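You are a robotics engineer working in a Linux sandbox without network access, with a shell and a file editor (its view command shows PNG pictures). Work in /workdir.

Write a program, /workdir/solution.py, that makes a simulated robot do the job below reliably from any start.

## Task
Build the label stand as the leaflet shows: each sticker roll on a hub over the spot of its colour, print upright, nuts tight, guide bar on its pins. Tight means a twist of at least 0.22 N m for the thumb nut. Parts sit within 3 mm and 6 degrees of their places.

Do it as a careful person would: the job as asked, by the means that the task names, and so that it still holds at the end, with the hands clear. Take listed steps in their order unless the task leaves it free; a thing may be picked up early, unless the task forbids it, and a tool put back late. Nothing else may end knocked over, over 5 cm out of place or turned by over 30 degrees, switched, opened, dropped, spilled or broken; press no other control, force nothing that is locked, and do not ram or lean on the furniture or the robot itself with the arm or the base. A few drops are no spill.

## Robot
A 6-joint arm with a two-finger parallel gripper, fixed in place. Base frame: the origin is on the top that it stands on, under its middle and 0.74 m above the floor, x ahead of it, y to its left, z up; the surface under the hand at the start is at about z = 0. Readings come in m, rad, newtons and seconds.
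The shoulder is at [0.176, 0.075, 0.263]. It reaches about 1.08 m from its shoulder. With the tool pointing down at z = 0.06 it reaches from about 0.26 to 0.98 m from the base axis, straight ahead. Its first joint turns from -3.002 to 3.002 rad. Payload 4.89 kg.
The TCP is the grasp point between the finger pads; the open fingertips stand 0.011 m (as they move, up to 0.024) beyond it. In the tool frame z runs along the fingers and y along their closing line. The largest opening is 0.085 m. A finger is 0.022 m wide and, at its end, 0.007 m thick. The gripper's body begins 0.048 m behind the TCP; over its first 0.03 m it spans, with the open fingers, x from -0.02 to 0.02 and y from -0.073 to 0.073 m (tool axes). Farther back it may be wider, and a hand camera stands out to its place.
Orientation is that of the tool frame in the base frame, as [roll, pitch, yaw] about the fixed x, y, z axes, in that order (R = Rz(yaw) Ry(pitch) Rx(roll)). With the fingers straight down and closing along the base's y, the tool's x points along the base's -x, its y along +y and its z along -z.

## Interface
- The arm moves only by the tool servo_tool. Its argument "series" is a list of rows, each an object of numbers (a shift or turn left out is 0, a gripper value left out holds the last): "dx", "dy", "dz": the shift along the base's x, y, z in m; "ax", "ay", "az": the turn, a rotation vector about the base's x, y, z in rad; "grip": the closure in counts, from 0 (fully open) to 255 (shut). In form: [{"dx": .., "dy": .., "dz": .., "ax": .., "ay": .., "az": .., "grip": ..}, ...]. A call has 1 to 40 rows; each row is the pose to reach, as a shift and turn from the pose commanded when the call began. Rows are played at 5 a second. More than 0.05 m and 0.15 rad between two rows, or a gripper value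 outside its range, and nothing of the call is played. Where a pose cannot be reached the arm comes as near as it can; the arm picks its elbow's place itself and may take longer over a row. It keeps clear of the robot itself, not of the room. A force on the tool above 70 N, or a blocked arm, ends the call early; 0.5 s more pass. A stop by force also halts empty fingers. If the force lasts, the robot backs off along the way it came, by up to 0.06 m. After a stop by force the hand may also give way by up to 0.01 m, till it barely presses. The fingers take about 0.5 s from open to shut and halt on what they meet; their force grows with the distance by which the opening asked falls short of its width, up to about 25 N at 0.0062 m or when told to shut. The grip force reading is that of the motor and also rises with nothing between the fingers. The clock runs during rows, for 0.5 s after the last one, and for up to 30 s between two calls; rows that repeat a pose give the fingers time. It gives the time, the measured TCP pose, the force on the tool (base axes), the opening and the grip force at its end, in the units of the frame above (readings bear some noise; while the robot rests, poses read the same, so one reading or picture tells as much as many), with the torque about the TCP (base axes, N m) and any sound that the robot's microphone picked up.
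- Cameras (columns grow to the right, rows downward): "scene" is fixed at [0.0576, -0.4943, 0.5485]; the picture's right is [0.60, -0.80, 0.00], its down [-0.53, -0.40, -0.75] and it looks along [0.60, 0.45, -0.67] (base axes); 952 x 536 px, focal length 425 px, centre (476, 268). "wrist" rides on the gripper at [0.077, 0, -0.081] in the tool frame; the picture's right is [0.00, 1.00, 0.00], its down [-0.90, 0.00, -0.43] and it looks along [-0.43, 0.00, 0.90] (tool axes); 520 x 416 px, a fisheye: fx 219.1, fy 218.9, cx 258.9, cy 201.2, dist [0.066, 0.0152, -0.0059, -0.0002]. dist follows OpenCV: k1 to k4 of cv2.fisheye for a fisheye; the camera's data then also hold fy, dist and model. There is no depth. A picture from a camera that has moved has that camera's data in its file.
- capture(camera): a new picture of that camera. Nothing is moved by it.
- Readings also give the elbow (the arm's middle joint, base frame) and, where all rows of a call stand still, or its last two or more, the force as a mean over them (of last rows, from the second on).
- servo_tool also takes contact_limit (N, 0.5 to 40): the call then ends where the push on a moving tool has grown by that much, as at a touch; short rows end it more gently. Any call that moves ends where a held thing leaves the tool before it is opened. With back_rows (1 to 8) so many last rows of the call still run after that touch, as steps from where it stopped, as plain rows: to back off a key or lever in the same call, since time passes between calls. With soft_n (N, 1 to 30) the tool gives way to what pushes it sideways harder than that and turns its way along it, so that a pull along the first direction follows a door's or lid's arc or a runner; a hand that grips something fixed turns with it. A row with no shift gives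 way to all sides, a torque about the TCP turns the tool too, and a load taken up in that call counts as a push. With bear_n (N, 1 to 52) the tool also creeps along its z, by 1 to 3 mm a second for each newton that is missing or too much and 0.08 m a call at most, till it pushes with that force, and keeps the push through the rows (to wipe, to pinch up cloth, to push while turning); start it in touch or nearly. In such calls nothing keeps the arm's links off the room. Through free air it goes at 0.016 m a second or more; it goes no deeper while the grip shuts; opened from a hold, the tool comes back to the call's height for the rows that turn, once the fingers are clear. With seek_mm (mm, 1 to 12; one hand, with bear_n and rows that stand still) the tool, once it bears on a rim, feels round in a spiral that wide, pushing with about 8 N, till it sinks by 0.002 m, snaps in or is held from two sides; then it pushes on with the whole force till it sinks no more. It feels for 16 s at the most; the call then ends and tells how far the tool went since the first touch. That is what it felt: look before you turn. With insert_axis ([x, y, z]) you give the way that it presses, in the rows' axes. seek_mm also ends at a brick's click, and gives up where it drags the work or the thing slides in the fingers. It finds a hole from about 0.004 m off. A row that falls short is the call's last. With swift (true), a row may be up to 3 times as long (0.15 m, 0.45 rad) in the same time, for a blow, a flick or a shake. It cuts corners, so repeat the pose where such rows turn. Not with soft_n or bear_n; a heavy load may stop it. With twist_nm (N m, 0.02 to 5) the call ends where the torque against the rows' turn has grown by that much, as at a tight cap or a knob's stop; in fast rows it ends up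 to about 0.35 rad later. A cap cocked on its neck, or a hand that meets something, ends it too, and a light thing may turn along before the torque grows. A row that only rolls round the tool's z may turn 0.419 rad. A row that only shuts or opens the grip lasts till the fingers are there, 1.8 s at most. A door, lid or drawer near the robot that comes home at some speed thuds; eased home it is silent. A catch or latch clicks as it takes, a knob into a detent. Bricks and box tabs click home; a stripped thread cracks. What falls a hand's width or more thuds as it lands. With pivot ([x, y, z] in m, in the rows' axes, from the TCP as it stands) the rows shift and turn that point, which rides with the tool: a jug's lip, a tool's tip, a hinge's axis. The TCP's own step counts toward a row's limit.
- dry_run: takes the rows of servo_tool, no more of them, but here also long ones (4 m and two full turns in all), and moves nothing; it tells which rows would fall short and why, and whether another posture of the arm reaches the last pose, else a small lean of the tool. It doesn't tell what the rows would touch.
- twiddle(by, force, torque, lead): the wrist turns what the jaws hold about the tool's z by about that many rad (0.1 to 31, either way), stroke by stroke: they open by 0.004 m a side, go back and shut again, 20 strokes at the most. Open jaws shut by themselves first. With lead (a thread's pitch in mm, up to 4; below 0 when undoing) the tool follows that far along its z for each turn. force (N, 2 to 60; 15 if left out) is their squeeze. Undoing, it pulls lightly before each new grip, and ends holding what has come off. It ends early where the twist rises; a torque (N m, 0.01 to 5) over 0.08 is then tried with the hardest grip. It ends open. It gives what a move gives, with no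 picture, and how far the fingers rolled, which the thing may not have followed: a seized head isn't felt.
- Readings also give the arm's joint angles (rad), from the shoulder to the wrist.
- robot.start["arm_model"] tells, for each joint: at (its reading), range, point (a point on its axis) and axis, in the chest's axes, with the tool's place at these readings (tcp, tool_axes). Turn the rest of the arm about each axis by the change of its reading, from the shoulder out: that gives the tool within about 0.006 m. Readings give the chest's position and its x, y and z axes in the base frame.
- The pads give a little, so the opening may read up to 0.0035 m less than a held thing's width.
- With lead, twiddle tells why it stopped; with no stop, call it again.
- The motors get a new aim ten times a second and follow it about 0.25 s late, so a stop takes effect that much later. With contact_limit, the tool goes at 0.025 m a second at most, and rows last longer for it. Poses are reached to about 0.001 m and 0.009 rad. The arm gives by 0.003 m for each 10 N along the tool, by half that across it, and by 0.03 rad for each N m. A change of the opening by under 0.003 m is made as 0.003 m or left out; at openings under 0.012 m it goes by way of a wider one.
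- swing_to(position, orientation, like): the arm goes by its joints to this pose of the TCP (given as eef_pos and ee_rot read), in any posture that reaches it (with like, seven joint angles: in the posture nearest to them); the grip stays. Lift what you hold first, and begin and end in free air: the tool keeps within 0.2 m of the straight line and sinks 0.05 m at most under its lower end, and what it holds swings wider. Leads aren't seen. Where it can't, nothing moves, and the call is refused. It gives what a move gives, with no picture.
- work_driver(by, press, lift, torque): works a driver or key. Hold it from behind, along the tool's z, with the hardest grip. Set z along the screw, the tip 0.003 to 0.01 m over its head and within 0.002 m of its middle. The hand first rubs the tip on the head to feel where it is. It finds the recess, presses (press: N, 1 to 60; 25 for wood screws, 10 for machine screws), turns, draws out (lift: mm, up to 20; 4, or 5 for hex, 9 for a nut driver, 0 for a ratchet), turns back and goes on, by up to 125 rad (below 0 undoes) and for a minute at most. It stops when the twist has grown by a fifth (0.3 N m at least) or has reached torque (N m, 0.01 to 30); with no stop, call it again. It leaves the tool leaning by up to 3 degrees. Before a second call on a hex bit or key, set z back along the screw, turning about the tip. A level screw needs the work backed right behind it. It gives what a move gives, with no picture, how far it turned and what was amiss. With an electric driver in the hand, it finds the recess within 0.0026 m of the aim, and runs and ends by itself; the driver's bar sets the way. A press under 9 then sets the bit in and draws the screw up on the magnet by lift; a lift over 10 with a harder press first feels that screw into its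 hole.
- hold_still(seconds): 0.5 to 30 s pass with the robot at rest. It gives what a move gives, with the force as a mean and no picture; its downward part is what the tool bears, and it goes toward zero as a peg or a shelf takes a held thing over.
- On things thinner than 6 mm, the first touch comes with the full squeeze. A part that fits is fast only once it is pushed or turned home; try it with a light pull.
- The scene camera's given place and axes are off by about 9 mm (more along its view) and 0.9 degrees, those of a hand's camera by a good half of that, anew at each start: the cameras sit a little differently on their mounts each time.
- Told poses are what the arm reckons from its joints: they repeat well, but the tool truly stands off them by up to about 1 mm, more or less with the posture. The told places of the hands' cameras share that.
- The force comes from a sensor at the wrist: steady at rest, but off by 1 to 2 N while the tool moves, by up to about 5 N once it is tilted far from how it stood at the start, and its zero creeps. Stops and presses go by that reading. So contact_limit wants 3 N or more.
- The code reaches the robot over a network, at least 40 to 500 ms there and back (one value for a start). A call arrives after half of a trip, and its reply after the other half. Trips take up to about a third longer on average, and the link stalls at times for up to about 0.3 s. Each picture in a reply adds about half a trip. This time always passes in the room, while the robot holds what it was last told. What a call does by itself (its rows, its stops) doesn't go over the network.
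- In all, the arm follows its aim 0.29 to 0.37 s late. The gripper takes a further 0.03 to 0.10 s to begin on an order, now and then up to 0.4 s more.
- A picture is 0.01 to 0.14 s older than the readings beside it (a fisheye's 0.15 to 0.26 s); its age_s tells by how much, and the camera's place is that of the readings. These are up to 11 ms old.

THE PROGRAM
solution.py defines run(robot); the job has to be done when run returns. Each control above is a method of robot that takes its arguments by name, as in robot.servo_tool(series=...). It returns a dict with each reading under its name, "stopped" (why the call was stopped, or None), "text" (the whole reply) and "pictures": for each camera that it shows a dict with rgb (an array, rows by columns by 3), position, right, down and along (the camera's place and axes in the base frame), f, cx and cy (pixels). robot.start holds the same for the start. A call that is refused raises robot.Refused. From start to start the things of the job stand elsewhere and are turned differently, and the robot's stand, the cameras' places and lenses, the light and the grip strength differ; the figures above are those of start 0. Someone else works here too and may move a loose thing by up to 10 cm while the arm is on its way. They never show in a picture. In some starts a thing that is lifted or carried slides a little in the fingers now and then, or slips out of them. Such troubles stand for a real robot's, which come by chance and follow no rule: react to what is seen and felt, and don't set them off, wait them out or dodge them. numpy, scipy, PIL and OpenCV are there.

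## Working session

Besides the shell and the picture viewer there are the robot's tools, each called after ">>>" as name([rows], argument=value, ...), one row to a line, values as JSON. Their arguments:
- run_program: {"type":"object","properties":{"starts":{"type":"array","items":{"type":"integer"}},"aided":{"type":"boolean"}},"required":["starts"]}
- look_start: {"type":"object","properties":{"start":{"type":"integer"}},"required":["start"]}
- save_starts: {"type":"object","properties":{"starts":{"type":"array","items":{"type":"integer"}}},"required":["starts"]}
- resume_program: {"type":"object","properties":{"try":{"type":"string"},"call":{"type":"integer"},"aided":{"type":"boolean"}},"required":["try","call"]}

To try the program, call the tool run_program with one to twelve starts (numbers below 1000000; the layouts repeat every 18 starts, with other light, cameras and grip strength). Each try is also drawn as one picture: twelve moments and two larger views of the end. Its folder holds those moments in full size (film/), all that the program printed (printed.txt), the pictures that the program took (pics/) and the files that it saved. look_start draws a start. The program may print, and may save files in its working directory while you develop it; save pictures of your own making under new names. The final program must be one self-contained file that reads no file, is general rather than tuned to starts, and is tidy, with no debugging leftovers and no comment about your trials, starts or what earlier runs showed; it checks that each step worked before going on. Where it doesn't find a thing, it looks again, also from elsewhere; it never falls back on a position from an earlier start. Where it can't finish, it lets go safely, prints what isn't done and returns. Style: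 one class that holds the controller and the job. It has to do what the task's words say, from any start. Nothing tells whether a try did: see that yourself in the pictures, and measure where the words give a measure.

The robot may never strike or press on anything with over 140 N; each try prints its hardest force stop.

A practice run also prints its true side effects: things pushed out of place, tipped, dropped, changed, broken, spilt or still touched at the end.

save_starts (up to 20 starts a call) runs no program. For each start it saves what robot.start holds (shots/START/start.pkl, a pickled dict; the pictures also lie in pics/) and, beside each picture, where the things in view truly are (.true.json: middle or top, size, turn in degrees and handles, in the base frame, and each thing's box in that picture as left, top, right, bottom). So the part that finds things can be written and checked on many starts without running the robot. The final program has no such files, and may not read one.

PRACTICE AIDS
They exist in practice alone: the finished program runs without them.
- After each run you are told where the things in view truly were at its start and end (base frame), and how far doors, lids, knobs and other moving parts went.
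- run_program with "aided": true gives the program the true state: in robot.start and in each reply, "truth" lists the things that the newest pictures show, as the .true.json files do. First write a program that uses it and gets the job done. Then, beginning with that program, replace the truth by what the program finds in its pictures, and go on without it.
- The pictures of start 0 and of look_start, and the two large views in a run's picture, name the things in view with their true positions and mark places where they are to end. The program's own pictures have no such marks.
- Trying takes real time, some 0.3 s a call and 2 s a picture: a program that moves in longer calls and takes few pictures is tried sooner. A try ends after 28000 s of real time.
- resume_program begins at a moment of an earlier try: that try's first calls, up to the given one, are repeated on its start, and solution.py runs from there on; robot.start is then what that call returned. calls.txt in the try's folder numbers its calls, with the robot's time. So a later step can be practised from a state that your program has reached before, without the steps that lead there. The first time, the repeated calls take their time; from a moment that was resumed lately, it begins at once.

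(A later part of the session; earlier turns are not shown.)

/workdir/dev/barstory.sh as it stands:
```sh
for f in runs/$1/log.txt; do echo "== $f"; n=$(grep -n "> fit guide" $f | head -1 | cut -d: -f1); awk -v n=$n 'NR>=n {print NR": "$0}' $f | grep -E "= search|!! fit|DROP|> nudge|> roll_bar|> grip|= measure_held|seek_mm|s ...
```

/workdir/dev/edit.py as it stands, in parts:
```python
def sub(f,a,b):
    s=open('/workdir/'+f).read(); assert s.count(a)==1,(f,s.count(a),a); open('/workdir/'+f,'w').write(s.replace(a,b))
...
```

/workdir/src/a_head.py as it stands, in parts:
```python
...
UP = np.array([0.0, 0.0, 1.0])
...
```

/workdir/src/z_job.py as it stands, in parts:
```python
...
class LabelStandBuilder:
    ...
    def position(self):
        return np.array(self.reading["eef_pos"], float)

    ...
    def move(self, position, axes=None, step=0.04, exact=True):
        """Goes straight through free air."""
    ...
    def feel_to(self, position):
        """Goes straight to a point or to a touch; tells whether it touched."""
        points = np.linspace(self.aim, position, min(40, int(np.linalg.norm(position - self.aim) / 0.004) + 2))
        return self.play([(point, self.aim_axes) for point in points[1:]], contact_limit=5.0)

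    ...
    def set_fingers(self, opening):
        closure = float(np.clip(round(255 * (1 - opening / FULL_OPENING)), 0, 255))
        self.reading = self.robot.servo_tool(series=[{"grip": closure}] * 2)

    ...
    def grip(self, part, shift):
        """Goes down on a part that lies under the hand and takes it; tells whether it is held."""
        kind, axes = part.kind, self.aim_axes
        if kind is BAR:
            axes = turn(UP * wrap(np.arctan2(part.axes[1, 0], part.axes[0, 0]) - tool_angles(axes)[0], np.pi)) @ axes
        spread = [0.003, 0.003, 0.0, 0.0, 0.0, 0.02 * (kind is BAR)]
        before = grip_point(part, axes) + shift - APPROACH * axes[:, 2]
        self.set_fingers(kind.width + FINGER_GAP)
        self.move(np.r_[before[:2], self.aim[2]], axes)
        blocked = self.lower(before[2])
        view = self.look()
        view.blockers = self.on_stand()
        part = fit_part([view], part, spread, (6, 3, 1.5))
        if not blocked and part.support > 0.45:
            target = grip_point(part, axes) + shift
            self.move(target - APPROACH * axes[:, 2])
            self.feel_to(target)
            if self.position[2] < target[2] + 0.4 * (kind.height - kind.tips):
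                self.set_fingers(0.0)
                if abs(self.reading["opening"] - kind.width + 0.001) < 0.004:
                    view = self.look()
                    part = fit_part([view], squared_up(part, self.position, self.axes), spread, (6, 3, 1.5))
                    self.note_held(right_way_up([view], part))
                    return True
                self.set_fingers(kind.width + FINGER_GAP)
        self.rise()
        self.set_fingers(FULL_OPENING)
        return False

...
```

```bash
cd /workdir && sed -n 270,445p src/z_job.py
```

```text
    def follow_stand(self, view):
        """Updates the stand's place, as it is loose; tells whether the view agrees with it."""
        old = self.place
        for widen in (False, True):
            for self.place in find_moved_stand(view, old, self.colours) if widen else [old]:
                for spans in ((8, 5, 2.5), (2.5, 1.5)) if widen else ((5, 2.5, 1.5),):
                    parts = self.on_stand() + ([self.in_hand()] if self.held else [])
                    self.place, support = track_stand(view, self.place, parts, spans, 0.01 * (widen or not self.held))
                if support is None and not widen:
                    self.place = old
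                    return True
                if support is not None and support > (0.75 if widen else 0.6):
                    return True
        self.place = old
        return False

    def note_loose(self, view, kind, middle, reach):
        """Adds the loose parts of a kind that the view shows to the known ones, and gives them."""
        def on_stand(part):
            ray = unit(part.origin + UP * kind.height - view.position)
            return any(np.linalg.norm(np.cross(other.origin + UP * kind.height - view.position, ray)) < 0.015
                       for other in self.on_stand() if other.kind is kind)

        found = [part for part in find_parts(view, kind, middle, reach, self.place[2]) if not on_stand(part)]
        for part in reversed(found):
            self.loose = [other for other in self.loose if other.kind is not kind
                          or np.linalg.norm(other.origin - part.origin) > 0.03] + [part]
        return found

    def take_stock(self, views):
        self.loose = []
        for view, kind in product(views, (HUB, ROLL, NUT, BAR)):
            self.note_loose(view, kind, view.position, 0.8 * view.position[2])
        self.clutter = clutter_heights(views, self.grid, self.place, self.known_heights() > 0)

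    def survey(self, wide=False):
        self.set_fingers(FULL_OPENING)
        views = self.look_around(wide)
        if not any(self.follow_stand(view) for view in reversed(views)):
            raise RuntimeError("the stand is not to be seen")
        self.take_stock(views)

    def search(self, kind, colour):
        """Finds a part that has got out of place, and the views that show it; looks first where it was left."""
        def unknown(views, middle):
            for part in find_fallen(views, kind, colour, middle, self.place[2]):
                known = any(np.linalg.norm(middle_of(part) - middle_of(other)) < 0.012
                            for other in self.loose + self.on_stand() if other.kind is kind)
                cell = cells_of(middle_of(part), self.grid)
                borne = distance_to(heights > lowest(part) - 0.012)[cell] < kind.radius + 0.01
                if borne and not known and distance_to(self.clutter >= TALL)[cell] > -0.01:
                    return part
            return None

        heights = np.maximum(self.known_heights(), self.clutter * (self.clutter < TALL))
        for site in [self.left_at, *self.sites(False), *self.sites(True)]:
            views = self.look_from_three_sides(site)
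            for offset in sorted(product((0.0, -0.1, 0.1), repeat=2), key=np.linalg.norm):
                part, near = unknown(views, site[:2] + offset), views
                if part and any(offset):
                    near = self.look_from_three_sides(middle_of(part))
                    part = unknown(near, middle_of(part))
                if part:
                    return part, near
        return None, []

    def measure_held(self, view):
        """Finds how the part sits in the fingers now."""
        part = find_held(view, self.in_hand(), self.axes)
        if part is None:
            raise RuntimeError(f"the {self.held.kind.name} is not seen in the fingers")
        self.note_held(part)

    # ------------------------------------------------------------ planning

    def known_heights(self, without=None):
        local = unplaced(self.grid, self.place)
        x, y = np.abs(local[..., 0]), local[..., 1]
        layers = [PLATE_TOP * ((x < PLATE_HALF_LENGTH) & (y > PLATE_BACK) & (y < PLATE_FRONT)),
                  PIN_TOP * (np.hypot(x - PIN_X, y - PIN_Y) < 0.008),
                  STUD_TOP * (np.minimum(np.hypot(x, y), np.hypot(x - STUD_PITCH, y)) < 0.006)]
        parts = [part for part in self.loose + self.on_stand() if part is not without]
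        return np.max(layers + [part_heights(part, self.grid) for part in parts], axis=0)

    def room_map(self, without=None):
        """For each of the map's levels, the cells' distances from whatever stands higher."""
        heights = np.maximum(self.known_heights(without), self.clutter)
        return np.array([distance_to(heights > level) for level in MAP_LEVELS])

    def gaps(self, rooms, pose, opening):
        """The room beside each of the hand's balls and, last, beside the end of the forearm."""
        balls = hand_balls(opening)
        centres = np.r_[balls[:, :3] @ pose[1].T + pose[0], [self.posture(*pose).forearm_end]]
        radii = np.r_[balls[:, 3], 0.0]
        rows, columns = cells_of(centres, self.grid)
        levels = np.maximum(np.searchsorted(MAP_LEVELS, centres[:, 2] - radii) - 1, 0)
        return np.where(centres[:, 2] - radii > self.place[2], rooms[levels, rows, columns] - radii, -0.1)

    def roomiest(self, poses, opening, without=None, surcharge=lambda pose: 0.0):
        """Of several tool poses, the one in reach that leaves the hand most room and needs least turning."""
        rooms = self.room_map(without)
        wanted = np.r_[0.01 + 0.5 * hand_balls(opening)[:, 3], 0.02]
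        yaw = self.unwound(self.aim, self.aim_axes)[0]

        def cost(pose):
            crowding = np.sum(np.clip(1 - self.gaps(rooms, pose, opening) / wanted, 0, None) ** 2)
            turning = abs(self.unwound(*pose)[0] - yaw)
            return crowding + 0.2 * turning + 12 * np.arccos(min(1.0, -pose[1][2, 2])) + surcharge(pose)

        def in_reach(pose):
            position, axes = pose
            above = [np.r_[(position - back * axes[:, 2])[:2], TURNING_Z] for back in (0.0, APPROACH)]
            return all(self.reachable(point, axes) for point in [position, *above])

        best = next(filter(self.clear_of_body, sorted(filter(in_reach, poses), key=cost)), None)
        if best is None:
            raise RuntimeError("a place is out of the arm's reach")
        return best

    def plan_grip(self, part):
        """The tool's pose for taking a part. It is tilted to reach far, or so that it can right a fallen part.

        The bar is taken off its middle, so that the camera sees one end and the linkage misses the nuts.
        """
        def awkwardness(pose):
            tilt = upright_tilt(part.kind, pose[1].T @ part.axes)
            if is_bar:
                return 30 * abs(tilt) + 20 * abs(np.linalg.norm(pose[0] - grip_point(part, pose[1])) - 0.008)
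            return 30 * max(0.0, abs(tilt - np.clip(tilt, *TILT_RANGE)) - 0.3)

        is_bar = part.kind is BAR
        along = part.axes[:, 0 if is_bar else 2]
        yaws = np.arctan2(along[1], along[0]) + np.linspace(0, 2 * np.pi, 2 if is_bar else 48, endpoint=False)
        options = [tool_axes(yaw, tilt) for yaw, tilt in product(yaws, np.linspace(*TILT_RANGE, 12))]
        shifts = np.arange(0.003, 0.05, 0.005) if is_bar else [0.0]
        poses = [(grip_point(part, axes) + shift * np.sign(axes[:, 0] @ along) * along, axes)
                 for axes, shift in product(options, shifts) if abs(axes[:, 1] @ along) < 0.1]
        return self.roomiest(poses, part.kind.width + FINGER_GAP, part, awkwardness)

    def pose_for(self, point, yaw):
        """The tool's pose that stands the held part on a point, as upright as the hand can hold it."""
        held = self.held
        axes = tool_axes(yaw, np.clip(upright_tilt(held.kind, held.axes), *TILT_RANGE))
        if held.kind is BAR:
            along = axes @ held.axes[:, 0]
            axes = turn(UP * wrap(self.place[3] - np.arctan2(along[1], along[0]), np.pi)) @ axes
        part = new_part(held.kind, axes @ held.origin, axes @ held.axes)
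        return point - np.r_[middle_of(part)[:2], lowest(part)], axes

    def free_spot(self):
        """A point of the table near the stand with room for the held part and the hand."""
        room = np.minimum(self.room_map()[0], 0.2 if self.held.kind is BAR else 0.1)
        reach = np.linalg.norm((self.grid - self.arm.root)[..., :2], axis=-1)
        score = room - 0.15 * np.linalg.norm(self.grid - placed([0.0, 0.1, 0.0], self.place), axis=-1)
        return self.grid[peaks(score - (np.abs(reach - 0.6) > 0.22), -9.0, 1, 1)[0]]

    # ------------------------------------------------------------ taking parts

    def choose(self, kind, colour):
        for wide in (None, False, True):
            if wide is not None:
                self.survey(wide)
            parts = [part for part in self.loose if part.kind is kind and part.colour == colour]
            if parts:
                return min(parts, key=lambda part: np.linalg.norm(part.origin - self.arm.root))
        raise RuntimeError(f"no loose {kind.name} is to be seen")

    def hover_over(self, part):
        """Brings the hand over a part; gives how far off its usual place the part is to be taken."""
        position, axes = self.plan_grip(part)
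        before = position - APPROACH * axes[:, 2]
        self.travel(np.r_[before[:2], max(HOVER_Z, before[2] + 0.03)], axes)
        return position - grip_point(part, axes)

    def fetch(self, kind, colour):
```

```bash
cd /workdir && cat src/a_head.py src/e_map.py
```

```text
"""Builds the label stand: three hubs, three sticker rolls, three thumb nuts, then the guide bar.

Lengths are in metres and angles in radians. A place is an array [x, y, z, yaw].
"""
from itertools import combinations, permutations, product
from types import SimpleNamespace

import cv2
import numpy as np
from scipy.ndimage import gaussian_filter1d
from scipy.optimize import least_squares
from scipy.spatial.transform import Rotation

# The stand's frame lies on the table under the middle stud: x along the studs, y towards the pins.
PLATE_BOTTOM, PLATE_TOP, SPOT_TOP = 0.004, 0.0116, 0.013
PLATE_HALF_LENGTH = 0.128
PLATE_BACK, PLATE_FRONT = -0.040, 0.068
SPOT_RADIUS = 0.036
STUD_PITCH = 0.085
STUD_TOP = 0.073
PIN_X, PIN_Y, PIN_SHOULDER, PIN_TOP = 0.112, 0.054, 0.027, 0.048
BAR_HALF_LENGTH = 0.124
HUES = {"red": 0.0, "yellow": 48.0, "green": 135.0}
DARK_PRINT = {"yellow"}
TABLE_TINT = np.array([1.02, 1.0, 0.91])

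# A part's frame lies in the middle of its underside. Round parts are stacks of (radius, bottom, top).
# The fingertips reach down to tips; on the stand the bore meets its peg at entry, and the part rests at rest.
HUB = SimpleNamespace(name="hub", stack=[(0.029, 0.0, 0.004), (0.0116, 0.004, 0.046)], bore=0.005, radius=0.029,
                      height=0.046, width=0.0236, tips=0.012, entry=STUD_TOP, rest=SPOT_TOP)
ROLL = SimpleNamespace(name="roll", stack=[(0.0269, 0.0, 0.040)], bore=0.0126, radius=0.027,
                       height=0.040, width=0.054, tips=0.012, entry=0.059, rest=0.017)
NUT = SimpleNamespace(name="nut", stack=[(0.014, 0.0, 0.0044), (0.0186, 0.0044, 0.018)], bore=0.0044, radius=0.019,
                      height=0.018, width=0.038, tips=0.0035, entry=STUD_TOP, rest=0.066)
BAR = SimpleNamespace(name="guide bar", bore=0.0046, radius=0.009,
                      height=0.018, width=0.018, tips=0.005, entry=PIN_TOP, rest=PIN_SHOULDER)
LABEL_MARGIN = 0.0023
NUT_SEAT = 0.059
NUT_PITCH_MM = 1.25
NUT_TORQUE = 0.34

FULL_OPENING = 0.0853
FINGER_GAP = 0.014
APPROACH = 0.04
HOVER_Z = 0.135
TURNING_Z = 0.15
SURVEY_Z = 0.31
ROOM_BEHIND = 0.2    # the hand goes no farther behind the stand, where the leaflet and the wall are
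MAP_CELL = 0.004
MAP_LEVELS = np.array([0.002, 0.015, 0.032, 0.05, 0.065, 0.09])
TALL = 0.28
TILT_RANGE = (-0.6, 1.05)

UP = np.array([0.0, 0.0, 1.0])
TOOL_DOWN = np.diag([-1.0, 1.0, -1.0])


# ---------------------------------------------------------------- room for the hand

def bare_table(view, grid, sure):
    """The grid's cells that look like the table does at most of the sure cells, and the cells in view."""
    rgb, shown = from_above(view, grid)
    if (sure & shown).sum() < 500:
        return np.zeros((2, *shown.shape), bool)
    shade = np.log(cv2.GaussianBlur(rgb, (0, 0), 0.7) + 8)
    shade -= np.median(shade[sure & shown], axis=0)
    light = shade.mean(2)
    tint = np.linalg.norm(shade - light[..., None], axis=2)
    rough = np.hypot(*np.gradient(light))
    plain = (tint < 0.035 + 0.03 * np.abs(light)) & (light > -0.8) & (rough < 0.06)
    sunlit = (light > 0.1) & ((shade[..., 0] > shade[..., 2] - 0.02) | (rgb[..., 0] > 240))
    return shown & (plain | sunlit), shown


def clutter_heights(views, grid, place, known):
    """A height for whatever else takes up the table: wide things count as tall, narrow ones as low."""
    x, y, _ = np.moveaxis(unplaced(grid, place), -1, 0)
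    sure = (np.abs(x) < 0.25) & (np.abs(y - 0.05) < 0.17) & ~known
    bare, shown = np.sum([bare_table(view, grid, sure) for view in views], axis=0)

    def wider_than(mask, width):
        disc = cv2.getStructuringElement(cv2.MORPH_ELLIPSE, (round(width / MAP_CELL) | 1,) * 2)
        return cv2.morphologyEx(mask.astype(np.uint8), cv2.MORPH_OPEN, disc)

    taken = wider_than((bare < 0.5 * shown + 0.01) & (distance_to(known) > 0.01), 0.012) > 0
    return np.where(distance_to(wider_than(taken, 0.15) > 0) < 0.035, TALL, 0.03) * taken


def distance_to(mask):
    """Each cell's distance from the mask; negative inside of it."""
    outside, inside = (cv2.distanceTransform(m.astype(np.uint8), cv2.DIST_L2, 5) for m in (~mask, mask))
    return np.clip((outside - inside) * MAP_CELL, -1.0, 1.0)


def cells_of(points, grid):
    """The rows and columns of the map's cells under the points."""
    return tuple(np.round((points - grid[0, 0])[..., 1::-1] / MAP_CELL).astype(int).clip(0, len(grid) - 1).T)


def part_heights(part, grid):
    """The height that a part takes up over each cell."""
    bulk = as_stack(part)
    points = on_part(np.concatenate([circle(ring, z, count=96)[:, 0] for radius, low, high in bulk.stack
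                                     for ring in np.arange(radius - 0.002, 0.0, -0.002)
                                     for z in np.arange(high, low, -0.002)]), bulk)
    heights = np.zeros(grid.shape[:2])
    np.maximum.at(heights, cells_of(points, grid), points[:, 2])
    return heights


def fingertip_reach(opening):
    """How far the fingertips stand beyond the TCP: they swing on links of 57 mm."""
    return np.sqrt(0.057 ** 2 - (opening / 2 - 0.006) ** 2) - 0.033


def hand_balls(opening):
    """The hand as balls (x, y, z, radius) in the tool's frame: fingertips, linkages, camera and wrist."""
    half, tip = opening / 2, fingertip_reach(opening)
    fingers = [[(x * 0.007, y * (half + 0.004), tip - 0.004, 0.005), (x * 0.006, y * (half + 0.016), -0.028, 0.014),
                (0.0, y * 0.055, -0.062, 0.022)] for x, y in product((-1, 1), repeat=2)]
    return np.concatenate(fingers + [[(0.085, 0, -0.095, 0.035), (-0.055, 0, -0.14, 0.035), (0, 0, -0.11, 0.045),
                                      (0, 0, -0.19, 0.05), (0, 0, -0.26, 0.06)]])


def grip_point(part, axes):
    """Where the TCP has to be to take a part with the tool's axes so; tilted pads take it by their lower corners."""
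    kind = part.kind
    middle = on_part(UP * (kind.tips + kind.height) / 2, part)
    tips = max(middle[2] - 0.017, lowest(part) + (kind.tips if part.axes[2, 2] > 0.8 else 0.0025))
    if kind is BAR:
        tips = middle_of(part)[2] - kind.radius + kind.tips
    height = tips - fingertip_reach(kind.width) * axes[2, 2] + 0.011 * abs(axes[2, 0])
    middle += axes[:, 0] * np.clip(0.012 * axes[2, 0], -0.007, 0.007) * abs(part.axes[2, 2])
    return middle + axes[:, 2] * (height - middle[2]) / axes[2, 2]


def upright_tilt(kind, axes):
    """The tool's tilt at which a part with these axes, in the tool's frame, stands upright."""
    if kind is BAR:
        return np.arctan(axes[2, 0] / axes[0, 0])
    return wrap(np.arctan2(axes[0, 2], -axes[2, 2]) - np.mean(TILT_RANGE)) + np.mean(TILT_RANGE)


def squared_up(part, position, axes):
    """The part as the closing pads leave it: midway between them and flat against them."""
    across, along = axes[:, 1], part.axes[:, 0 if part.kind is BAR else 2]
    turned = turn(np.cross(across, along) * (across @ along)) @ part.axes
    if part.kind is BAR:
        turned = turned @ turn([wrap(np.arctan2(across @ turned[:, 2], across @ turned[:, 1]), np.pi / 2), 0.0, 0.0])
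    middle = middle_of(part) - across * ((middle_of(part) - position) @ across)
    return new_part(part.kind, middle - turned[:, 2] * part.kind.height / 2, turned, part.colour)
```

```bash
cd /workdir && sed -n 640,668p runs/033_start224/log.txt | cut -c1-260; echo ......; sed -n 500,515p runs/033_start286/log.txt | cut -c1-260; cat dev/bardrop.py
```

```text
  #482 t832.8 servo  [208.2 619.9 149.8] [-78.5  -0.3   0.1] F [0.2, -0.2, -0.1] op 0.0853  
  #483 t834.1 servo  [203.7 623.5 149.5] [-90.3  -0.3   0.1] F [0.3, -0.1, -0.1] op 0.0853  
  #484 t835.6 servo  [204.  623.6 135.2] [-90.2  -0.3   0.1] F [0.1, 0.4, 0.2] op 0.0853  
  #485 capture pic117
> grip guide bar  o[203.4 614.9   0.1] z[-0. -0.  1.] s0.91 [0.0001 0.008  0.    ]
  #486 t837.5 servo  [204.  623.6 135.2] [-90.2  -0.3   0.1] F [0.2, 0.3, -0.1] op 0.0317  
  #487 t838.9 servo  [203.1 622.9 135. ] [-90.2  -0.3   0.1] F [0.3, 0.4, -0.1] op 0.0317  
  #488 t843.1 servo {'contact_limit': 5.0} [203.3 622.3  69.1] [-90.2  -0.3   0.1] F [0.1, -0.1, -0.1] op 0.0317  
  #489 capture pic118
  #490 t844.6 servo  [203.3 622.4  69.2] [-90.2  -0.3   0.1] F [0.1, 0.0, 0.0] op 0.0317  
  #491 t847.3 servo {'contact_limit': 5.0} [203.4 622.5  36.2] [-90.2  -0.3   0.2] F [-0.5, 0.5, 1.3] op 0.0317 stopped in row 10: the force on the tool changed by as much as was ask 
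  #492 t849.3 servo  [203.7 622.4 134.9] [-90.2  -0.3   0.1] F [-0.1, -0.1, -0.6] op 0.0317  
  #493 t850.9 servo  [203.6 622.4 134.7] [-90.2  -0.3   0.1] F [-0.3, 0.1, -0.8] op 0.0853  
  #494 t852.0 servo  [203.6 622.4 134.7] [-90.2  -0.3   0.1] F [0.1, 0.1, -0.8] op 0.0853  
> look_from_three_sides [0.2037 0.6154 0.0088]
  #495 t854.3 servo  [203.6 622.3 310. ] [-90.2  -0.3   0.1] F [0.2, 0.3, -0.8] op 0.0853  
  #496 t859.1 servo  [180.5 513.6 309.6] [64.7  0.4 -0. ] F [0.1, 0.8, -0.7] op 0.0853  
  #497 t860.4 servo  [178.4 504.8 309.5] [76.9  0.4  0.1] F [0.4, 0.6, -0.4] op 0.0853  
  #498 capture pic119
  #499 t863.2 servo  [ 92.  750.7 310.4] [76.8  0.4 -0. ] F [0.3, -0.1, -0.3] op 0.0853  
  #500 capture pic120
  #501 t865.9 servo  [365.  687.2 310.5] [76.8  0.4  0.1] F [-0.3, 0.6, -0.1] op 0.0853  
  #502 capture pic121
= search [guide bar  o[203.6 615.1   0.1] z[-0. -0.  1.] s0.95, [, , ]]  TRUE [(' bar', [0.203, 0.615, 0.009], 0), (' nut', [0.284, 0.665, 0.075], 0), (' nut', [0.284, 0.58, 0.075], 0), (' nut', [0.284, 0.495, 0.075], 0)]
> nudge guide bar  o[203.6 615.1   0.1] z[-0. -0.  1.] s0.95
  #504 t881.1 servo  [364.9 687.2 310.4] [76.8  0.4  0.1] F [-0.4, 0.6, 0.0] op 0.0  
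  #505 t883.1 servo  [264.7 579.8 309.5] [76.8  0.4  0.1] F [0.5, 0.6, -0.5] op 0.0  
  #506 t885.1 servo  [264.5 580.  149.6] [76.8  0.4  0.1] F [-0.2, -0.1, 0.2] op 0.0  
  #507 t889.0 servo  [204.6 751.1 150.1] [179.5   0.1  -0. ] F [0.3, 0.0, 0.0] op 0.0  
......
  #363 t595.8 servo  [ 587.6 -291.6  135.6] [ 0.  -0.1 -0.1] F [0.0, 0.7, -0.1] op 0.0851  
  #364 capture pic94
> grip guide bar  o[ 601.  -292.     0.2] z[0. 0. 1.] s0.97 [-0.013 -0.     0.   ]
  #365 t597.6 servo  [ 587.6 -291.6  135.6] [ 0.  -0.1 -0.1] F [0.1, 0.6, 0.0] op 0.0316  
  #366 t599.0 servo  [ 587.6 -291.6  135.6] [ 0.  -0.1 -0.1] F [0.3, 0.8, 0.2] op 0.0316  
  #367 t603.1 servo {'contact_limit': 5.0} [ 587.7 -292.3   69.4] [ 0.  -0.1 -0.1] F [0.4, 0.7, -0.2] op 0.0316  
  #368 capture pic95
  #369 t604.7 servo  [ 587.7 -292.3   69.4] [ 0.  -0.1 -0.1] F [0.2, 1.2, 0.1] op 0.0316  
  #370 t607.4 servo {'contact_limit': 5.0} [ 587.9 -292.    36.6] [ 0.  0. -0.] F [-0.1, 1.1, 1.1] op 0.0316 stopped in row 10: the force on the tool changed by as much as was ask 
  #371 t609.3 servo  [ 587.6 -292.   134.9] [ 0.  -0.1 -0.2] F [0.5, 0.3, -1.2] op 0.0316  
  #372 t610.8 servo  [ 587.6 -292.   134.7] [ 0.  -0.1 -0.1] F [0.3, 0.4, -0.9] op 0.0851  
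> survey False
  #373 t612.0 servo  [ 587.6 -292.   134.7] [ 0.  -0.1 -0.1] F [0.2, 0.6, -0.7] op 0.0851  
  #374 t614.1 servo  [ 587.3 -291.9  310.3] [ 0.  -0.1 -0.1] F [0.2, 0.8, -0.6] op 0.0851  
  #375 t616.5 servo  [ 503.8 -101.2  309.3] [-12.8  -0.1   0.1] F [0.1, 0.4, -0.4] op 0.0851  
  #376 capture pic96

# development only: skips the tightening; lets the bar fall several times near the stand
_hos=LabelStandBuilder.height_on_stand
def _fake(self,point): self._fake=True
def _hos2(self,*a):
    if getattr(self,'_fake',False): self._fake=False;return 0.0
    return _hos(self,*a)
LabelStandBuilder.tighten=_fake;LabelStandBuilder.height_on_stand=_hos2
_rng=np.random.default_rng()
_line_up=LabelStandBuilder.line_up;_left=[3]
def _dropping(self,seat):
    if self.held.kind is BAR and _left[0]:
        _left[0]-=1
        d=turn(UP*self.place[3])@[_rng.uniform(-.04,.04),_rng.choice([_rng.uniform(-.14,-.09),_rng.uniform(-.09,0.0),_rng.uniform(0.008,0.03)]),0]
        self.move(self.aim+d);_log('DROP','bar',d.round(3));self.held,self.left_at=None,self.position;self.set_fingers(self.reading["opening"]+0.02);self.robot.hold_still(seconds=1.0)
        raise RuntimeError('test drop')
    return _line_up(self,seat)
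LabelStandBuilder.line_up=_dropping
_print=print
def print(*a):
    if 'test drop' not in str(a): _print(*a)
```

```bash
cd /workdir && rm -rf dev/src_v4 && cp -r src dev/src_v4 && cat > /tmp/e.py <<'EOF'
exec(open('dev/edit.py').read())
sub('src/a_head.py','''# The fingertips reach down to tips; on the stand the bore meets its peg at entry, and the part rests at rest.
''','''# The fingertips reach down to tips, or stop up to slack short of that.
# On the stand the bore meets its peg at entry, and the part rests at rest.
''')
sub('src/a_head.py','width=0.0236, tips=0.012, entry','width=0.0236, tips=0.012, slack=0.0135, entry')
sub('src/a_head.py','width=0.054, tips=0.012, entry','width=0.054, tips=0.012, slack=0.011, entry')
sub('src/a_head.py','width=0.038, tips=0.0035, entry','width=0.038, tips=0.0035, slack=0.006, entry')
sub('src/a_head.py','width=0.018, tips=0.005, entry','width=0.018, tips=0.005, slack=0.01, entry')
sub('src/z_job.py','''            self.feel_to(target)
            if self.position[2] < target[2] + 0.4 * (kind.height - kind.tips):
                self.set_fingers(0.0)
''','''            touched = self.feel_to(target)
            if self.position[2] < target[2] + kind.slack:
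                if touched:
                    self.move(self.aim + UP * 0.001)
                self.set_fingers(0.0)
''')
EOF
python3 /tmp/e.py && python3 - <<'EOF'
s=open('/workdir/dev/bardrop.py').read()
i=s.index('_hos=');j=s.index('_rng=')
open('/workdir/dev/bardrop_real.py','w').write((s[:i]+s[j:]).replace('_left=[3]','_left=[2]'))
EOF
cat dev/bardrop_real.py | head -5; ./build.sh dev/trace.py dev/bardrop_real.py && python3 -c "import ast;ast.parse(open('solution.py').read())"
```

```text
# development only: skips the tightening; lets the bar fall several times near the stand
_rng=np.random.default_rng()
_line_up=LabelStandBuilder.line_up;_left=[2]
def _dropping(self,seat):
built
```

>>> run_program(starts=[260,286,224,214,245,249,231,237], aided=true)

```text
start 260: the program ran to its end; ended at 1300 s after 486 calls; force stops 0; side effects: none; picture: runs/034_start260/film.png
truly, at the start (base frame, m): roll hub middle [0.181, 0.761, 0.023], turned 93.0 degrees; sticker roll middle [0.062, 0.483, 0.02], turned 40.0 degrees; roll hub middle [0.07, 0.646, 0.023], turned 64.0 degrees; sticker roll middle [0.485, 0.315, 0.02], turned 4.0 degrees; roll hub middle [0.393, 0.861, 0.023], turned 71.0 degrees; sticker roll middle [0.06, 0.324, 0.02], turned 174.0 degrees; guide bar middle [0.352, 0.495, 0.009], turned -90.0 degrees; thumb nut middle [0.18, 0.886, 0.009], turned -158.0 degrees; thumb nut middle [0.048, 0.737, 0.009], turned -56.0 degrees; thumb nut middle [0.162, 0.38, 0.009], turned 7.0 degrees; handheld scanner middle [0.235, 0.245, 0.011], turned -89.0 degrees; battery pack middle [0.375, 0.235, 0.011], turned -94.0 degrees; label stand base middle [0.27, 0.58, 0.037], turned -90.0 degrees; handheld scanner middle [0.235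, 0.16, 0.011], turned -88.0 degrees; battery pack middle [0.375, 0.15, 0.011], turned -91.0 degrees; leaflet middle [0.564, 0.58, 0.133], turned -90.0 degrees
truly, at the end (base frame, m): roll hub middle [0.282, 0.579, 0.036], turned 93.0 degrees; sticker roll middle [0.283, 0.664, 0.037], turned -10.0 degrees; roll hub middle [0.282, 0.494, 0.036], turned 64.0 degrees; sticker roll middle [0.282, 0.578, 0.037], turned -6.0 degrees; roll hub middle [0.284, 0.663, 0.036], turned 70.0 degrees; sticker roll middle [0.282, 0.495, 0.037], turned 173.0 degrees; guide bar middle [0.229, 0.579, 0.036], turned 90.0 degrees; thumb nut middle [0.283, 0.664, 0.068], turned -176.0 degrees; thumb nut middle [0.282, 0.579, 0.068], turned -72.0 degrees; thumb nut middle [0.282, 0.494, 0.068], turned -23.0 degrees; label stand base middle [0.268, 0.579, 0.037], turned -90.0 degrees; leaflet middle [0.564, 0.58, 0.133], turned -90.0 degrees
Step for the nut: the nut slipped out of the fingers.
The label stand is built.

start 286: the program ran to its end; ended at 1126 s after 422 calls; force stops 0; side effects: none; picture: runs/034_start286/film.png
truly, at the start (base frame, m): roll hub middle [0.777, -0.101, 0.023], turned -174.0 degrees; sticker roll middle [0.454, -0.316, 0.02], turned -100.0 degrees; roll hub middle [0.905, -0.153, 0.023], turned -47.0 degrees; sticker roll middle [0.362, -0.366, 0.02], turned -3.0 degrees; roll hub middle [0.859, -0.29, 0.023], turned 120.0 degrees; sticker roll middle [0.45, -0.098, 0.02], turned -100.0 degrees; guide bar middle [0.651, -0.307, 0.009], turned 178.0 degrees; thumb nut middle [0.658, -0.041, 0.009], turned 81.0 degrees; thumb nut middle [0.372, -0.136, 0.009], turned 65.0 degrees; thumb nut middle [0.699, -0.103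, 0.009], turned 159.0 degrees; label stand base middle [0.63, -0.22, 0.037], turned -180.0 degrees; handheld scanner middle [0.295, -0.185, 0.011], turned -179.0 degrees
truly, at the end (base frame, m): roll hub middle [0.545, -0.232, 0.036], turned -174.0 degrees; sticker roll middle [0.715, -0.232, 0.037], turned -96.0 degrees; roll hub middle [0.715, -0.233, 0.036], turned -47.0 degrees; sticker roll middle [0.629, -0.232, 0.037], turned 0.0 degrees; roll hub middle [0.629, -0.232, 0.036], turned 125.0 degrees; sticker roll middle [0.544, -0.232, 0.037], turned -101.0 degrees; guide bar middle [0.63, -0.178, 0.036], turned 180.0 degrees; thumb nut middle [0.629, -0.232, 0.068], turned 69.0 degrees; thumb nut middle [0.544, -0.232, 0.068], turned 53.0 degrees; thumb nut middle [0.714, -0.233, 0.068], turned 150.0 degrees; label stand base middle [0.629, -0.218, 0.037], turned 180.0 degrees; leaflet middle [0.65, -0.519, 0.133], turned -179.0 degrees
The label stand is built.

start 224: the program ran to its end; ended at 1254 s after 480 calls; force stops 0; side effects: none; picture: runs/034_start224/film.png
truly, at the start (base frame, m): roll hub middle [0.181, 0.761, 0.023], turned 93.0 degrees; sticker roll middle [0.062, 0.483, 0.02], turned 40.0 degrees; roll hub middle [0.07, 0.646, 0.023], turned 64.0 degrees; sticker roll middle [0.485, 0.315, 0.02], turned 4.0 degrees; roll hub middle [0.393, 0.861, 0.023], turned 71.0 degrees; sticker roll middle [0.06, 0.324, 0.02], turned 174.0 degrees; guide bar middle [0.352, 0.495, 0.009], turned -90.0 degrees; thumb nut middle [0.18, 0.886, 0.009], turned -158.0 degrees; thumb nut middle [0.048, 0.737, 0.009], turned -56.0 degrees; thumb nut middle [0.162, 0.38, 0.009], turned 7.0 degrees
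truly, at the end (base frame, m): roll hub middle [0.281, 0.578, 0.036], turned 92.0 degrees; sticker roll middle [0.283, 0.662, 0.037], turned 9.0 degrees; roll hub middle [0.279, 0.493, 0.036], turned 62.0 degrees; sticker roll middle [0.282, 0.578, 0.037], turned 4.0 degrees; roll hub middle [0.283, 0.663, 0.036], turned 69.0 degrees; sticker roll middle [0.279, 0.494, 0.037], turned 172.0 degrees; guide bar middle [0.228, 0.579, 0.036], turned -91.0 degrees; thumb nut middle [0.283, 0.663, 0.068], turned -176.0 degrees; thumb nut middle [0.281, 0.578, 0.068], turned -64.0 degrees; thumb nut middle [0.279, 0.493, 0.068], turned -8.0 degrees; label stand base middle [0.267, 0.579, 0.037], turned -91.0 degrees; leaflet middle [0.57, 0.588, 0.133], turned -89.0 degrees
The label stand is built.

start 214: the program ran to its end; ended at 2931 s after 1082 calls; force stops 0; side effects: none; picture: runs/034_start214/film.png
truly, at the start (base frame, m): roll hub middle [0.777, -0.101, 0.023], turned -174.0 degrees; sticker roll middle [0.454, -0.316, 0.02], turned -100.0 degrees; roll hub middle [0.905, -0.153, 0.023], turned -47.0 degrees; sticker roll middle [0.362, -0.366, 0.02], turned -3.0 degrees; roll hub middle [0.859, -0.29, 0.023], turned 120.0 degrees; sticker roll middle [0.45, -0.098, 0.02], turned -100.0 degrees; guide bar middle [0.651, -0.307, 0.009], turned 178.0 degrees; thumb nut middle [0.658, -0.041, 0.009], turned 81.0 degrees; thumb nut middle [0.372, -0.136, 0.009], turned 65.0 degrees; thumb nut middle [0.699, -0.103, 0.009], turned 159.0 degrees; label stand base middle [0.63, -0.22, 0.037], turned -180.0 degrees; handheld scanner middle [0.295, -0.185, 0.011], turned -179.0 degrees
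truly, at the end (base frame, m): roll hub middle [0.543, -0.229, 0.036], turned -174.0 degrees; sticker roll middle [0.712, -0.234, 0.037], turned 164.0 degrees; roll hub middle [0.712, -0.233, 0.036], turned -48.0 degrees; sticker roll middle [0.628, -0.232, 0.037], turned -16.0 degrees; roll hub middle [0.628, -0.231, 0.036], turned 119.0 degrees; sticker roll middle [0.543, -0.231, 0.037], turned -106.0 degrees; guide bar middle [0.63, -0.194, 0.032], turned 179.0 degrees; thumb nut middle [0.628, -0.231, 0.068], turned 63.0 degrees; thumb nut middle [0.543, -0.229, 0.068], turned -10.0 degrees; thumb nut middle [0.713, -0.233, 0.068], turned 142.0 degrees; label stand base middle [0.628, -0.217, 0.037], turned 179.0 degrees; leaflet middle [0.65, -0.519, 0.133], turned -179.0 degrees
Step for the roll: the roll slipped out of the fingers.
Step for the roll: a move was stopped: stopped in row 7: the held thing left the tool; the commanded pose is now the measured one.
While setting a part down, the roll slipped out of the fingers.
Step for the guide bar: the guide bar could not be stood up.
Step for the guide bar: the stand was moved.
Step for the guide bar: the stand was moved.
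Step for the guide bar: the guide bar could not be stood up.
Step for the guide bar: the guide bar could not be stood up.
Not done: guide bar

start 245: the program ran to its end; ended at 1125 s after 419 calls; force stops 0; side effects: none; picture: runs/034_start245/film.png
truly, at the start (base frame, m): roll hub middle [0.492, -0.692, 0.023], turned -105.0 degrees; sticker roll middle [0.468, -0.472, 0.02], turned -102.0 degrees; roll hub middle [0.357, -0.887, 0.023], turned 133.0 degrees; sticker roll middle [0.08, -0.565, 0.02], turned -172.0 degrees; roll hub middle [0.535, -0.601, 0.023], turned 29.0 degrees; sticker roll middle [0.17, -0.453, 0.02], turned -50.0 degrees; guide bar middle [0.228, -0.745, 0.009], turned -36.0 degrees; thumb nut middle [0.435, -0.869, 0.009], turned 138.0 degrees; thumb nut middle [0.271, -0.363, 0.009], turned 7.0 degrees; thumb nut middle [0.182, -0.346, 0.009], turned 156.0 degrees; label stand base middle [0.29, -0.601, 0.037], turned 135.0 degrees; handheld scanner middle [0.078, -0.339, 0.011], turned 136.0 degrees; handheld scanner middle [0.018, -0.279, 0.011], turned 137.0 degrees
truly, at the end (base frame, m): roll hub middle [0.28, -0.609, 0.036], turned -105.0 degrees; sticker roll middle [0.341, -0.669, 0.037], turned -133.0 degrees; roll hub middle [0.34, -0.67, 0.036], turned 133.0 degrees; sticker roll middle [0.281, -0.609, 0.037], turned 172.0 degrees; roll hub middle [0.221, -0.549, 0.036], turned 28.0 degrees; sticker roll middle [0.221, -0.549, 0.037], turned -50.0 degrees; guide bar middle [0.319, -0.571, 0.036], turned -45.0 degrees; thumb nut middle [0.34, -0.67, 0.068], turned 122.0 degrees; thumb nut middle [0.281, -0.609, 0.068], turned -10.0 degrees; thumb nut middle [0.221, -0.549, 0.068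], turned 138.0 degrees; label stand base middle [0.291, -0.599, 0.037], turned 135.0 degrees; leaflet middle [0.068, -0.8, 0.133], turned 134.0 degrees
The label stand is built.

start 249: the program ran to its end; ended at 1339 s after 458 calls; force stops 0; side effects: none; picture: runs/034_start249/film.png
truly, at the start (base frame, m): roll hub middle [0.875, -0.245, 0.023], turned 71.0 degrees; sticker roll middle [0.57, -0.119, 0.02], turned -15.0 degrees; roll hub middle [0.77, -0.114, 0.023], turned -54.0 degrees; sticker roll middle [0.488, -0.381, 0.02], turned -45.0 degrees; roll hub middle [0.978, -0.312, 0.023], turned 83.0 degrees; sticker roll middle [0.473, -0.113, 0.02], turned -21.0 degrees; guide bar middle [0.672, -0.399, 0.009], turned 166.0 degrees; thumb nut middle [0.997, -0.205, 0.009], turned 80.0 degrees; thumb nut middle [0.65, -0.15, 0.009], turned -47.0 degrees; thumb nut middle [0.494, -0.272, 0.009], turned 49.0 degrees; handheld scanner middle [0.345, -0.235, 0.011], turned -179.0 degrees
truly, at the end (base frame, m): roll hub middle [0.678, -0.282, 0.036], turned 70.0 degrees; sticker roll middle [0.763, -0.283, 0.037], turned -61.0 degrees; roll hub middle [0.593, -0.281, 0.036], turned -54.0 degrees; sticker roll middle [0.678, -0.281, 0.037], turned -16.0 degrees; roll hub middle [0.764, -0.284, 0.036], turned 53.0 degrees; sticker roll middle [0.594, -0.281, 0.037], turned -21.0 degrees; guide bar middle [0.679, -0.229, 0.036], turned 179.0 degrees; thumb nut middle [0.764, -0.283, 0.068], turned 63.0 degrees; thumb nut middle [0.679, -0.282, 0.068], turned -63.0 degrees; thumb nut middle [0.594, -0.281, 0.068], turned 21.0 degrees; label stand base middle [0.679, -0.268, 0.037], turned 179.0 degrees; leaflet middle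 [0.672, -0.565, 0.133], turned -178.0 degrees
The label stand is built.

start 231: the program ran to its end; ended at 1210 s after 457 calls; force stops 0; side effects: none; picture: runs/034_start231/film.png
truly, at the start (base frame, m): roll hub middle [0.875, -0.245, 0.023], turned 71.0 degrees; sticker roll middle [0.57, -0.119, 0.02], turned -15.0 degrees; roll hub middle [0.77, -0.114, 0.023], turned -54.0 degrees; sticker roll middle [0.488, -0.381, 0.02], turned -45.0 degrees; roll hub middle [0.978, -0.312, 0.023], turned 83.0 degrees; sticker roll middle [0.473, -0.113, 0.02], turned -21.0 degrees; guide bar middle [0.672, -0.399, 0.009], turned 166.0 degrees; thumb nut middle [0.997, -0.205, 0.009], turned 80.0 degrees; thumb nut middle [0.65, -0.15, 0.009], turned -47.0 degrees; thumb nut middle [0.494, -0.272, 0.009], turned 49.0 degrees; battery pack middle [0.335, -0.375, 0.011], turned 176.0 degrees; battery pack middle [0.25, -0.375, 0.011], turned 179.0 degrees; handheld scanner middle [0.345, -0.235, 0.011], turned -179.0 degrees; handheld scanner middle [0.26, -0.235, 0.011], turned -178.0 degrees; leaflet middle [0.0, -0.564, 0.133], turned -180.0 degrees; scanner dock middle [0.0, -0.23, 0.025], turned -180.0 degrees
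truly, at the end (base frame, m): roll hub middle [0.679, -0.283, 0.036], turned 63.0 degrees; sticker roll middle [0.765, -0.283, 0.037], turned 105.0 degrees; roll hub middle [0.594, -0.282, 0.036], turned -54.0 degrees; sticker roll middle [0.678, -0.283, 0.037], turned -61.0 degrees; roll hub middle [0.764, -0.283, 0.036], turned 53.0 degrees; sticker roll middle [0.595, -0.282, 0.037], turned -21.0 degrees; guide bar middle [0.68, -0.228, 0.036], turned 180.0 degrees; thumb nut middle [0.764, -0.283, 0.068], turned 63.0 degrees; thumb nut middle [0.679, -0.283, 0.068], turned -61.0 degrees; thumb nut middle [0.594, -0.282, 0.068], turned 33.0 degrees; label stand base middle [0.679, -0.269, 0.037], turned 180.0 degrees; leaflet middle [0.672, -0.565, 0.133], turned -178.0 degrees
The label stand is built.

start 237: the program ran to its end; ended at 1117 s after 425 calls; force stops 0; side effects: none; picture: runs/034_start237/film.png
truly, at the start (base frame, m): roll hub middle [0.76, -0.148, 0.023], turned 37.0 degrees; sticker roll middle [0.586, -0.077, 0.02], turned 15.0 degrees; roll hub middle [0.963, -0.347, 0.023], turned -25.0 degrees; sticker roll middle [0.376, -0.359, 0.02], turned 88.0 degrees; roll hub middle [0.793, -0.03, 0.023], turned -29.0 degrees; sticker roll middle [0.5, -0.12, 0.02], turned 11.0 degrees; guide bar middle [0.675, -0.395, 0.009], turned -18.0 degrees; thumb nut middle [0.888, -0.218, 0.009], turned 24.0 degrees; thumb nut middle [0.709, -0.041, 0.009], turned 91.0 degrees; thumb nut middle [0.403, -0.119, 0.009], turned 111.0 degrees
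truly, at the end (base frame, m): roll hub middle [0.543, -0.28, 0.036], turned 36.0 degrees; sticker roll middle [0.714, -0.283, 0.037], turned 74.0 degrees; roll hub middle [0.713, -0.282, 0.036], turned -55.0 degrees; sticker roll middle [0.628, -0.281, 0.037], turned 86.0 degrees; roll hub middle [0.628, -0.281, 0.036], turned -29.0 degrees; sticker roll middle [0.544, -0.28, 0.037], turned 10.0 degrees; guide bar middle [0.629, -0.228, 0.036], turned -1.0 degrees; thumb nut middle [0.714, -0.283, 0.068], turned 3.0 degrees; thumb nut middle [0.629, -0.281, 0.068], turned 75.0 degrees; thumb nut middle [0.544, -0.28, 0.068], turned 102.0 degrees; label stand base middle [0.629, -0.267, 0.037], turned 179.0 degrees; leaflet middle [0.583, -0.559, 0.133], turned -180.0 degrees
The label stand is built.
```

```bash
cd /workdir && bash dev/barstory.sh '034_start214' 70 | cut -c1-200; ls runs/034_start214/film | head -20
```

```text
== runs/034_start214/log.txt
509: > grip o[ 651. -306.5 -0. ]  s0.96 [ 0.018 -0.0006 0. ]
520: = measure_held None o[-17.6 0.2 31.2]  s0.90 tilt1.0 TRUE d[-0.1 -0.2 -3. ] tilt0
525: DROP bar [-0.008 -0.014 0. ]
548: = search [ o[ 629.8 -186.2 20.5]  s0.65 TRUE [(' bar', [0.621, -0.193, 0.033], 25)]
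555: > grip o[ 630. -186.2 20.5]  s0.61 [-0.033 0.0006 0.0001]
561: #416 t1279.5  [ 579.8 -175.8 67.6] [ -1. -17.3 -0.1]
573: = search [ o[ 629.9 -170.6 10.3]  s0.65 TRUE [(' bar', [0.621, -0.193, 0.033], 27)]
574: > nudge o[ 629.9 -170.6 10.3]  s0.65
581: #434 t1332.6  [ 763. -180.4 34.2] [88.8 0. 0.3]
593: = search [ o[ 629.5 -170.8 10. ]  s0.64 TRUE [(' bar', [0.621, -0.193, 0.033], 27)]
600: > grip o[ 629.3 -170.9 10. ]  s0.59 [-0.033 0.0007 -0.0001]
606: #456 t1388.8  [ 582.3 -180.1 65.3] [ -0.9 -16.8 -0.4]
618: = search [ o[ 629.6 -170.5 9.8]  s0.64 TRUE [(' bar', [0.621, -0.193, 0.033], 31)]
619: > nudge o[ 629.6 -170.5 9.8]  s0.64
626: #474 t1440.5  [ 762.7 -180.1 33. ] [88.7 -0.1 0.2]
638: = search [ o[ 631.6 -184.5 14.6]  s0.65 TRUE [(' bar', [0.621, -0.193, 0.033], 31)]
645: > grip o[ 628.7 -185.5 18.2]  s0.62 [-0.048 0.0001 0.0021]
651: #496 t1496.5  [ 578.4 -175.5 65.8] [-1.4 -0.3 -0.3]
663: = search [ o[ 620.6 -201.2 27.7]  s0.71 TRUE [(' bar', [0.621, -0.193, 0.032], 32)]
670: > grip o[ 620.8 -201. 27.3]  s0.78 [-0.033 0.0007 0. ]
690: = search [ o[ 628.4 -171.3 10.5]  s0.63 TRUE [(' bar', [0.622, -0.194, 0.033], 25)]
697: > grip o[ 630.2 -171.3 10.6]  s0.57 [-0.028 0.0006 -0. ]
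703: #542 t1606.2  [ 589.6 -180.1 64.9] [ -0.9 -17.2 -0.1]
715: = search [ o[ 614.2 -162. 21.9]  s0.68 TRUE [(' bar', [0.622, -0.194, 0.032], 34)]
722: > grip o[ 614.1 -162.9 20.1]  s0.69 [-0.028 0.0006 -0.0001]
728: #564 t1660.5  [ 578.8 -173.9 66.6] [-1.5 0. 0.1]
740: = search [ o[ 630.3 -169.8 7.3]  s0.67 TRUE [(' bar', [0.622, -0.194, 0.032], 34)]
747: > grip o[ 629.8 -168.1 13.4]  s0.64 [-0.028 -0. 0.0016]
753: #586 t1712.1  [ 590.9 -178.9 65.1] [ -1. -17.2 -0.2]
765: = search [ o[ 617.6 -162.7 20.2]  s0.66 TRUE [(' bar', [0.623, -0.194, 0.032], 35)]
772: > grip o[ 621.7 -165.3 16.3]  s0.68 [-0.033 0.0007 -0.0001]
778: #608 t1764.3  [ 587.9 -176.1 65.5] [-1.2 0.1 0.2]
783: !! fit the could not be stood up
805: !! fit the stand was moved
830: !! fit the stand was moved
851: = search [ o[ 629.8 -171.7 11.9]  s0.67 TRUE [(' bar', [0.623, -0.194, 0.032], 35)]
858: > grip o[ 630.2 -167.9 14.3]  s0.66 [-0.043 0.0008 0.0001]
864: #672 t1893.8  [ 583.7 -177.6 65.8] [-0.8 -8.5 -0.1]
876: = search [ o[ 616.6 -161.8 21.3]  s0.69 TRUE [(' bar', [0.623, -0.194, 0.032], 34)]
883: > grip o[ 616.6 -162.7 19.7]  s0.70 [-0.028 0.0006 -0. ]
889: #694 t1946.3  [ 589.7 -174. 67. ] [-1.6 -0.3 0.1]
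901: = search [ o[ 624.4 -180.8 20.6]  s0.65 TRUE [(' bar', [0.623, -0.194, 0.032], 34)]
908: > grip o[ 625.5 -181.9 20.2]  s0.67 [-0.038 0.0008 -0.0001]
914: #716 t1998.5  [ 588.4 -170.5 67.3] [-1.3 0. -0.2]
926: = search [ o[ 629.1 -171.8 11.3]  s0.63 TRUE [(' bar', [0.623, -0.194, 0.032], 34)]
927: > nudge o[ 629.1 -171.8 11.3]  s0.63
933: #733 t2047.0  [ 492.5 -174.6 53.5] [-90.7 0.1 0.1]
935: #735 t2050.4  [ 497.5 -175.4 56.5] [-90.8 0. -0.2]
947: = search [ o[ 631.1 -171.8 11.1]  s0.65 TRUE [(' bar', [0.63, -0.194, 0.032], 34)]
954: > grip o[ 631. -171.7 11.1]  s0.60 [-0.048 0.001 0. ]
960: #757 t2105.3  [ 578.8 -180.8 62.9] [-1.2 -8.5 0.4]
972: = search [ o[ 616.7 -180.1 20.2]  s0.66 TRUE [(' bar', [0.63, -0.194, 0.032], 35)]
979: > grip o[ 616.9 -180.4 19.9]  s0.70 [-0.033 0.0007 -0. ]
985: #779 t2157.6  [ 583.6 -167.7 66.6] [-1.4 0. -0.1]
997: = search [ o[ 630.5 -169.7 6.8]  s0.63 TRUE [(' bar', [0.63, -0.194, 0.032], 36)]
1004: > grip o[ 629.4 -167.6 13.7]  s0.68 [-0.0479 0. 0.0024]
1010: #801 t2210.2  [ 593.4 -179.7 64.9] [-1. 17.1 -0. ]
1022: = search [ o[ 627.8 -180.4 20. ]  s0.69 TRUE [(' bar', [0.63, -0.194, 0.032], 36)]
1023: > nudge o[ 627.8 -180.4 20. ]  s0.69
1030: #819 t2261.2  [ 496.2 -167.2 39.1] [-91.1 0.3 0.4]
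1042: = search [ o[ 623.4 -176.4 28. ]  s0.66 TRUE [(' bar', [0.63, -0.194, 0.032], 36)]
1050: > grip o[ 623.4 -176.4 27.9]  s0.58 [0.0478 0.0007 0.0043]
1067: = search [ o[ 628.8 -180.3 20.3]  s0.72 TRUE [(' bar', [0.63, -0.194, 0.032], 36)]
1074: > grip o[ 629.3 -181.4 19. ]  s0.71 [-0.043 0.0009 -0.0001]
1080: #863 t2373.1  [ 582.7 -170. 66.8] [-1.4 -0.3 -0.2]
1085: !! fit the could not be stood up
1103: = search [ o[ 629.6 -181.3 19.8]  s0.63 TRUE [(' bar', [0.63, -0.194, 0.032], 36)]
1110: > grip o[ 629.6 -182.8 19.5]  s0.66 [-0.033 0.0007 -0.0001]
1116: #891 t2433.6  [ 592.9 -170. 68.2] [-1.1 -8.3 -0.1]
1128: = search [ o[ 629.9 -171.8 11.2]  s0.65 TRUE [(' bar', [0.63, -0.194, 0.031], 37)]
00_0s.png
01_61s.png
02_111s.png
03_230s.png
04_355s.png
05_559s.png
06_924s.png
07_1202s.png
08_1477s.png
09_2029s.png
10_2498s.png
11_2931s.png
```

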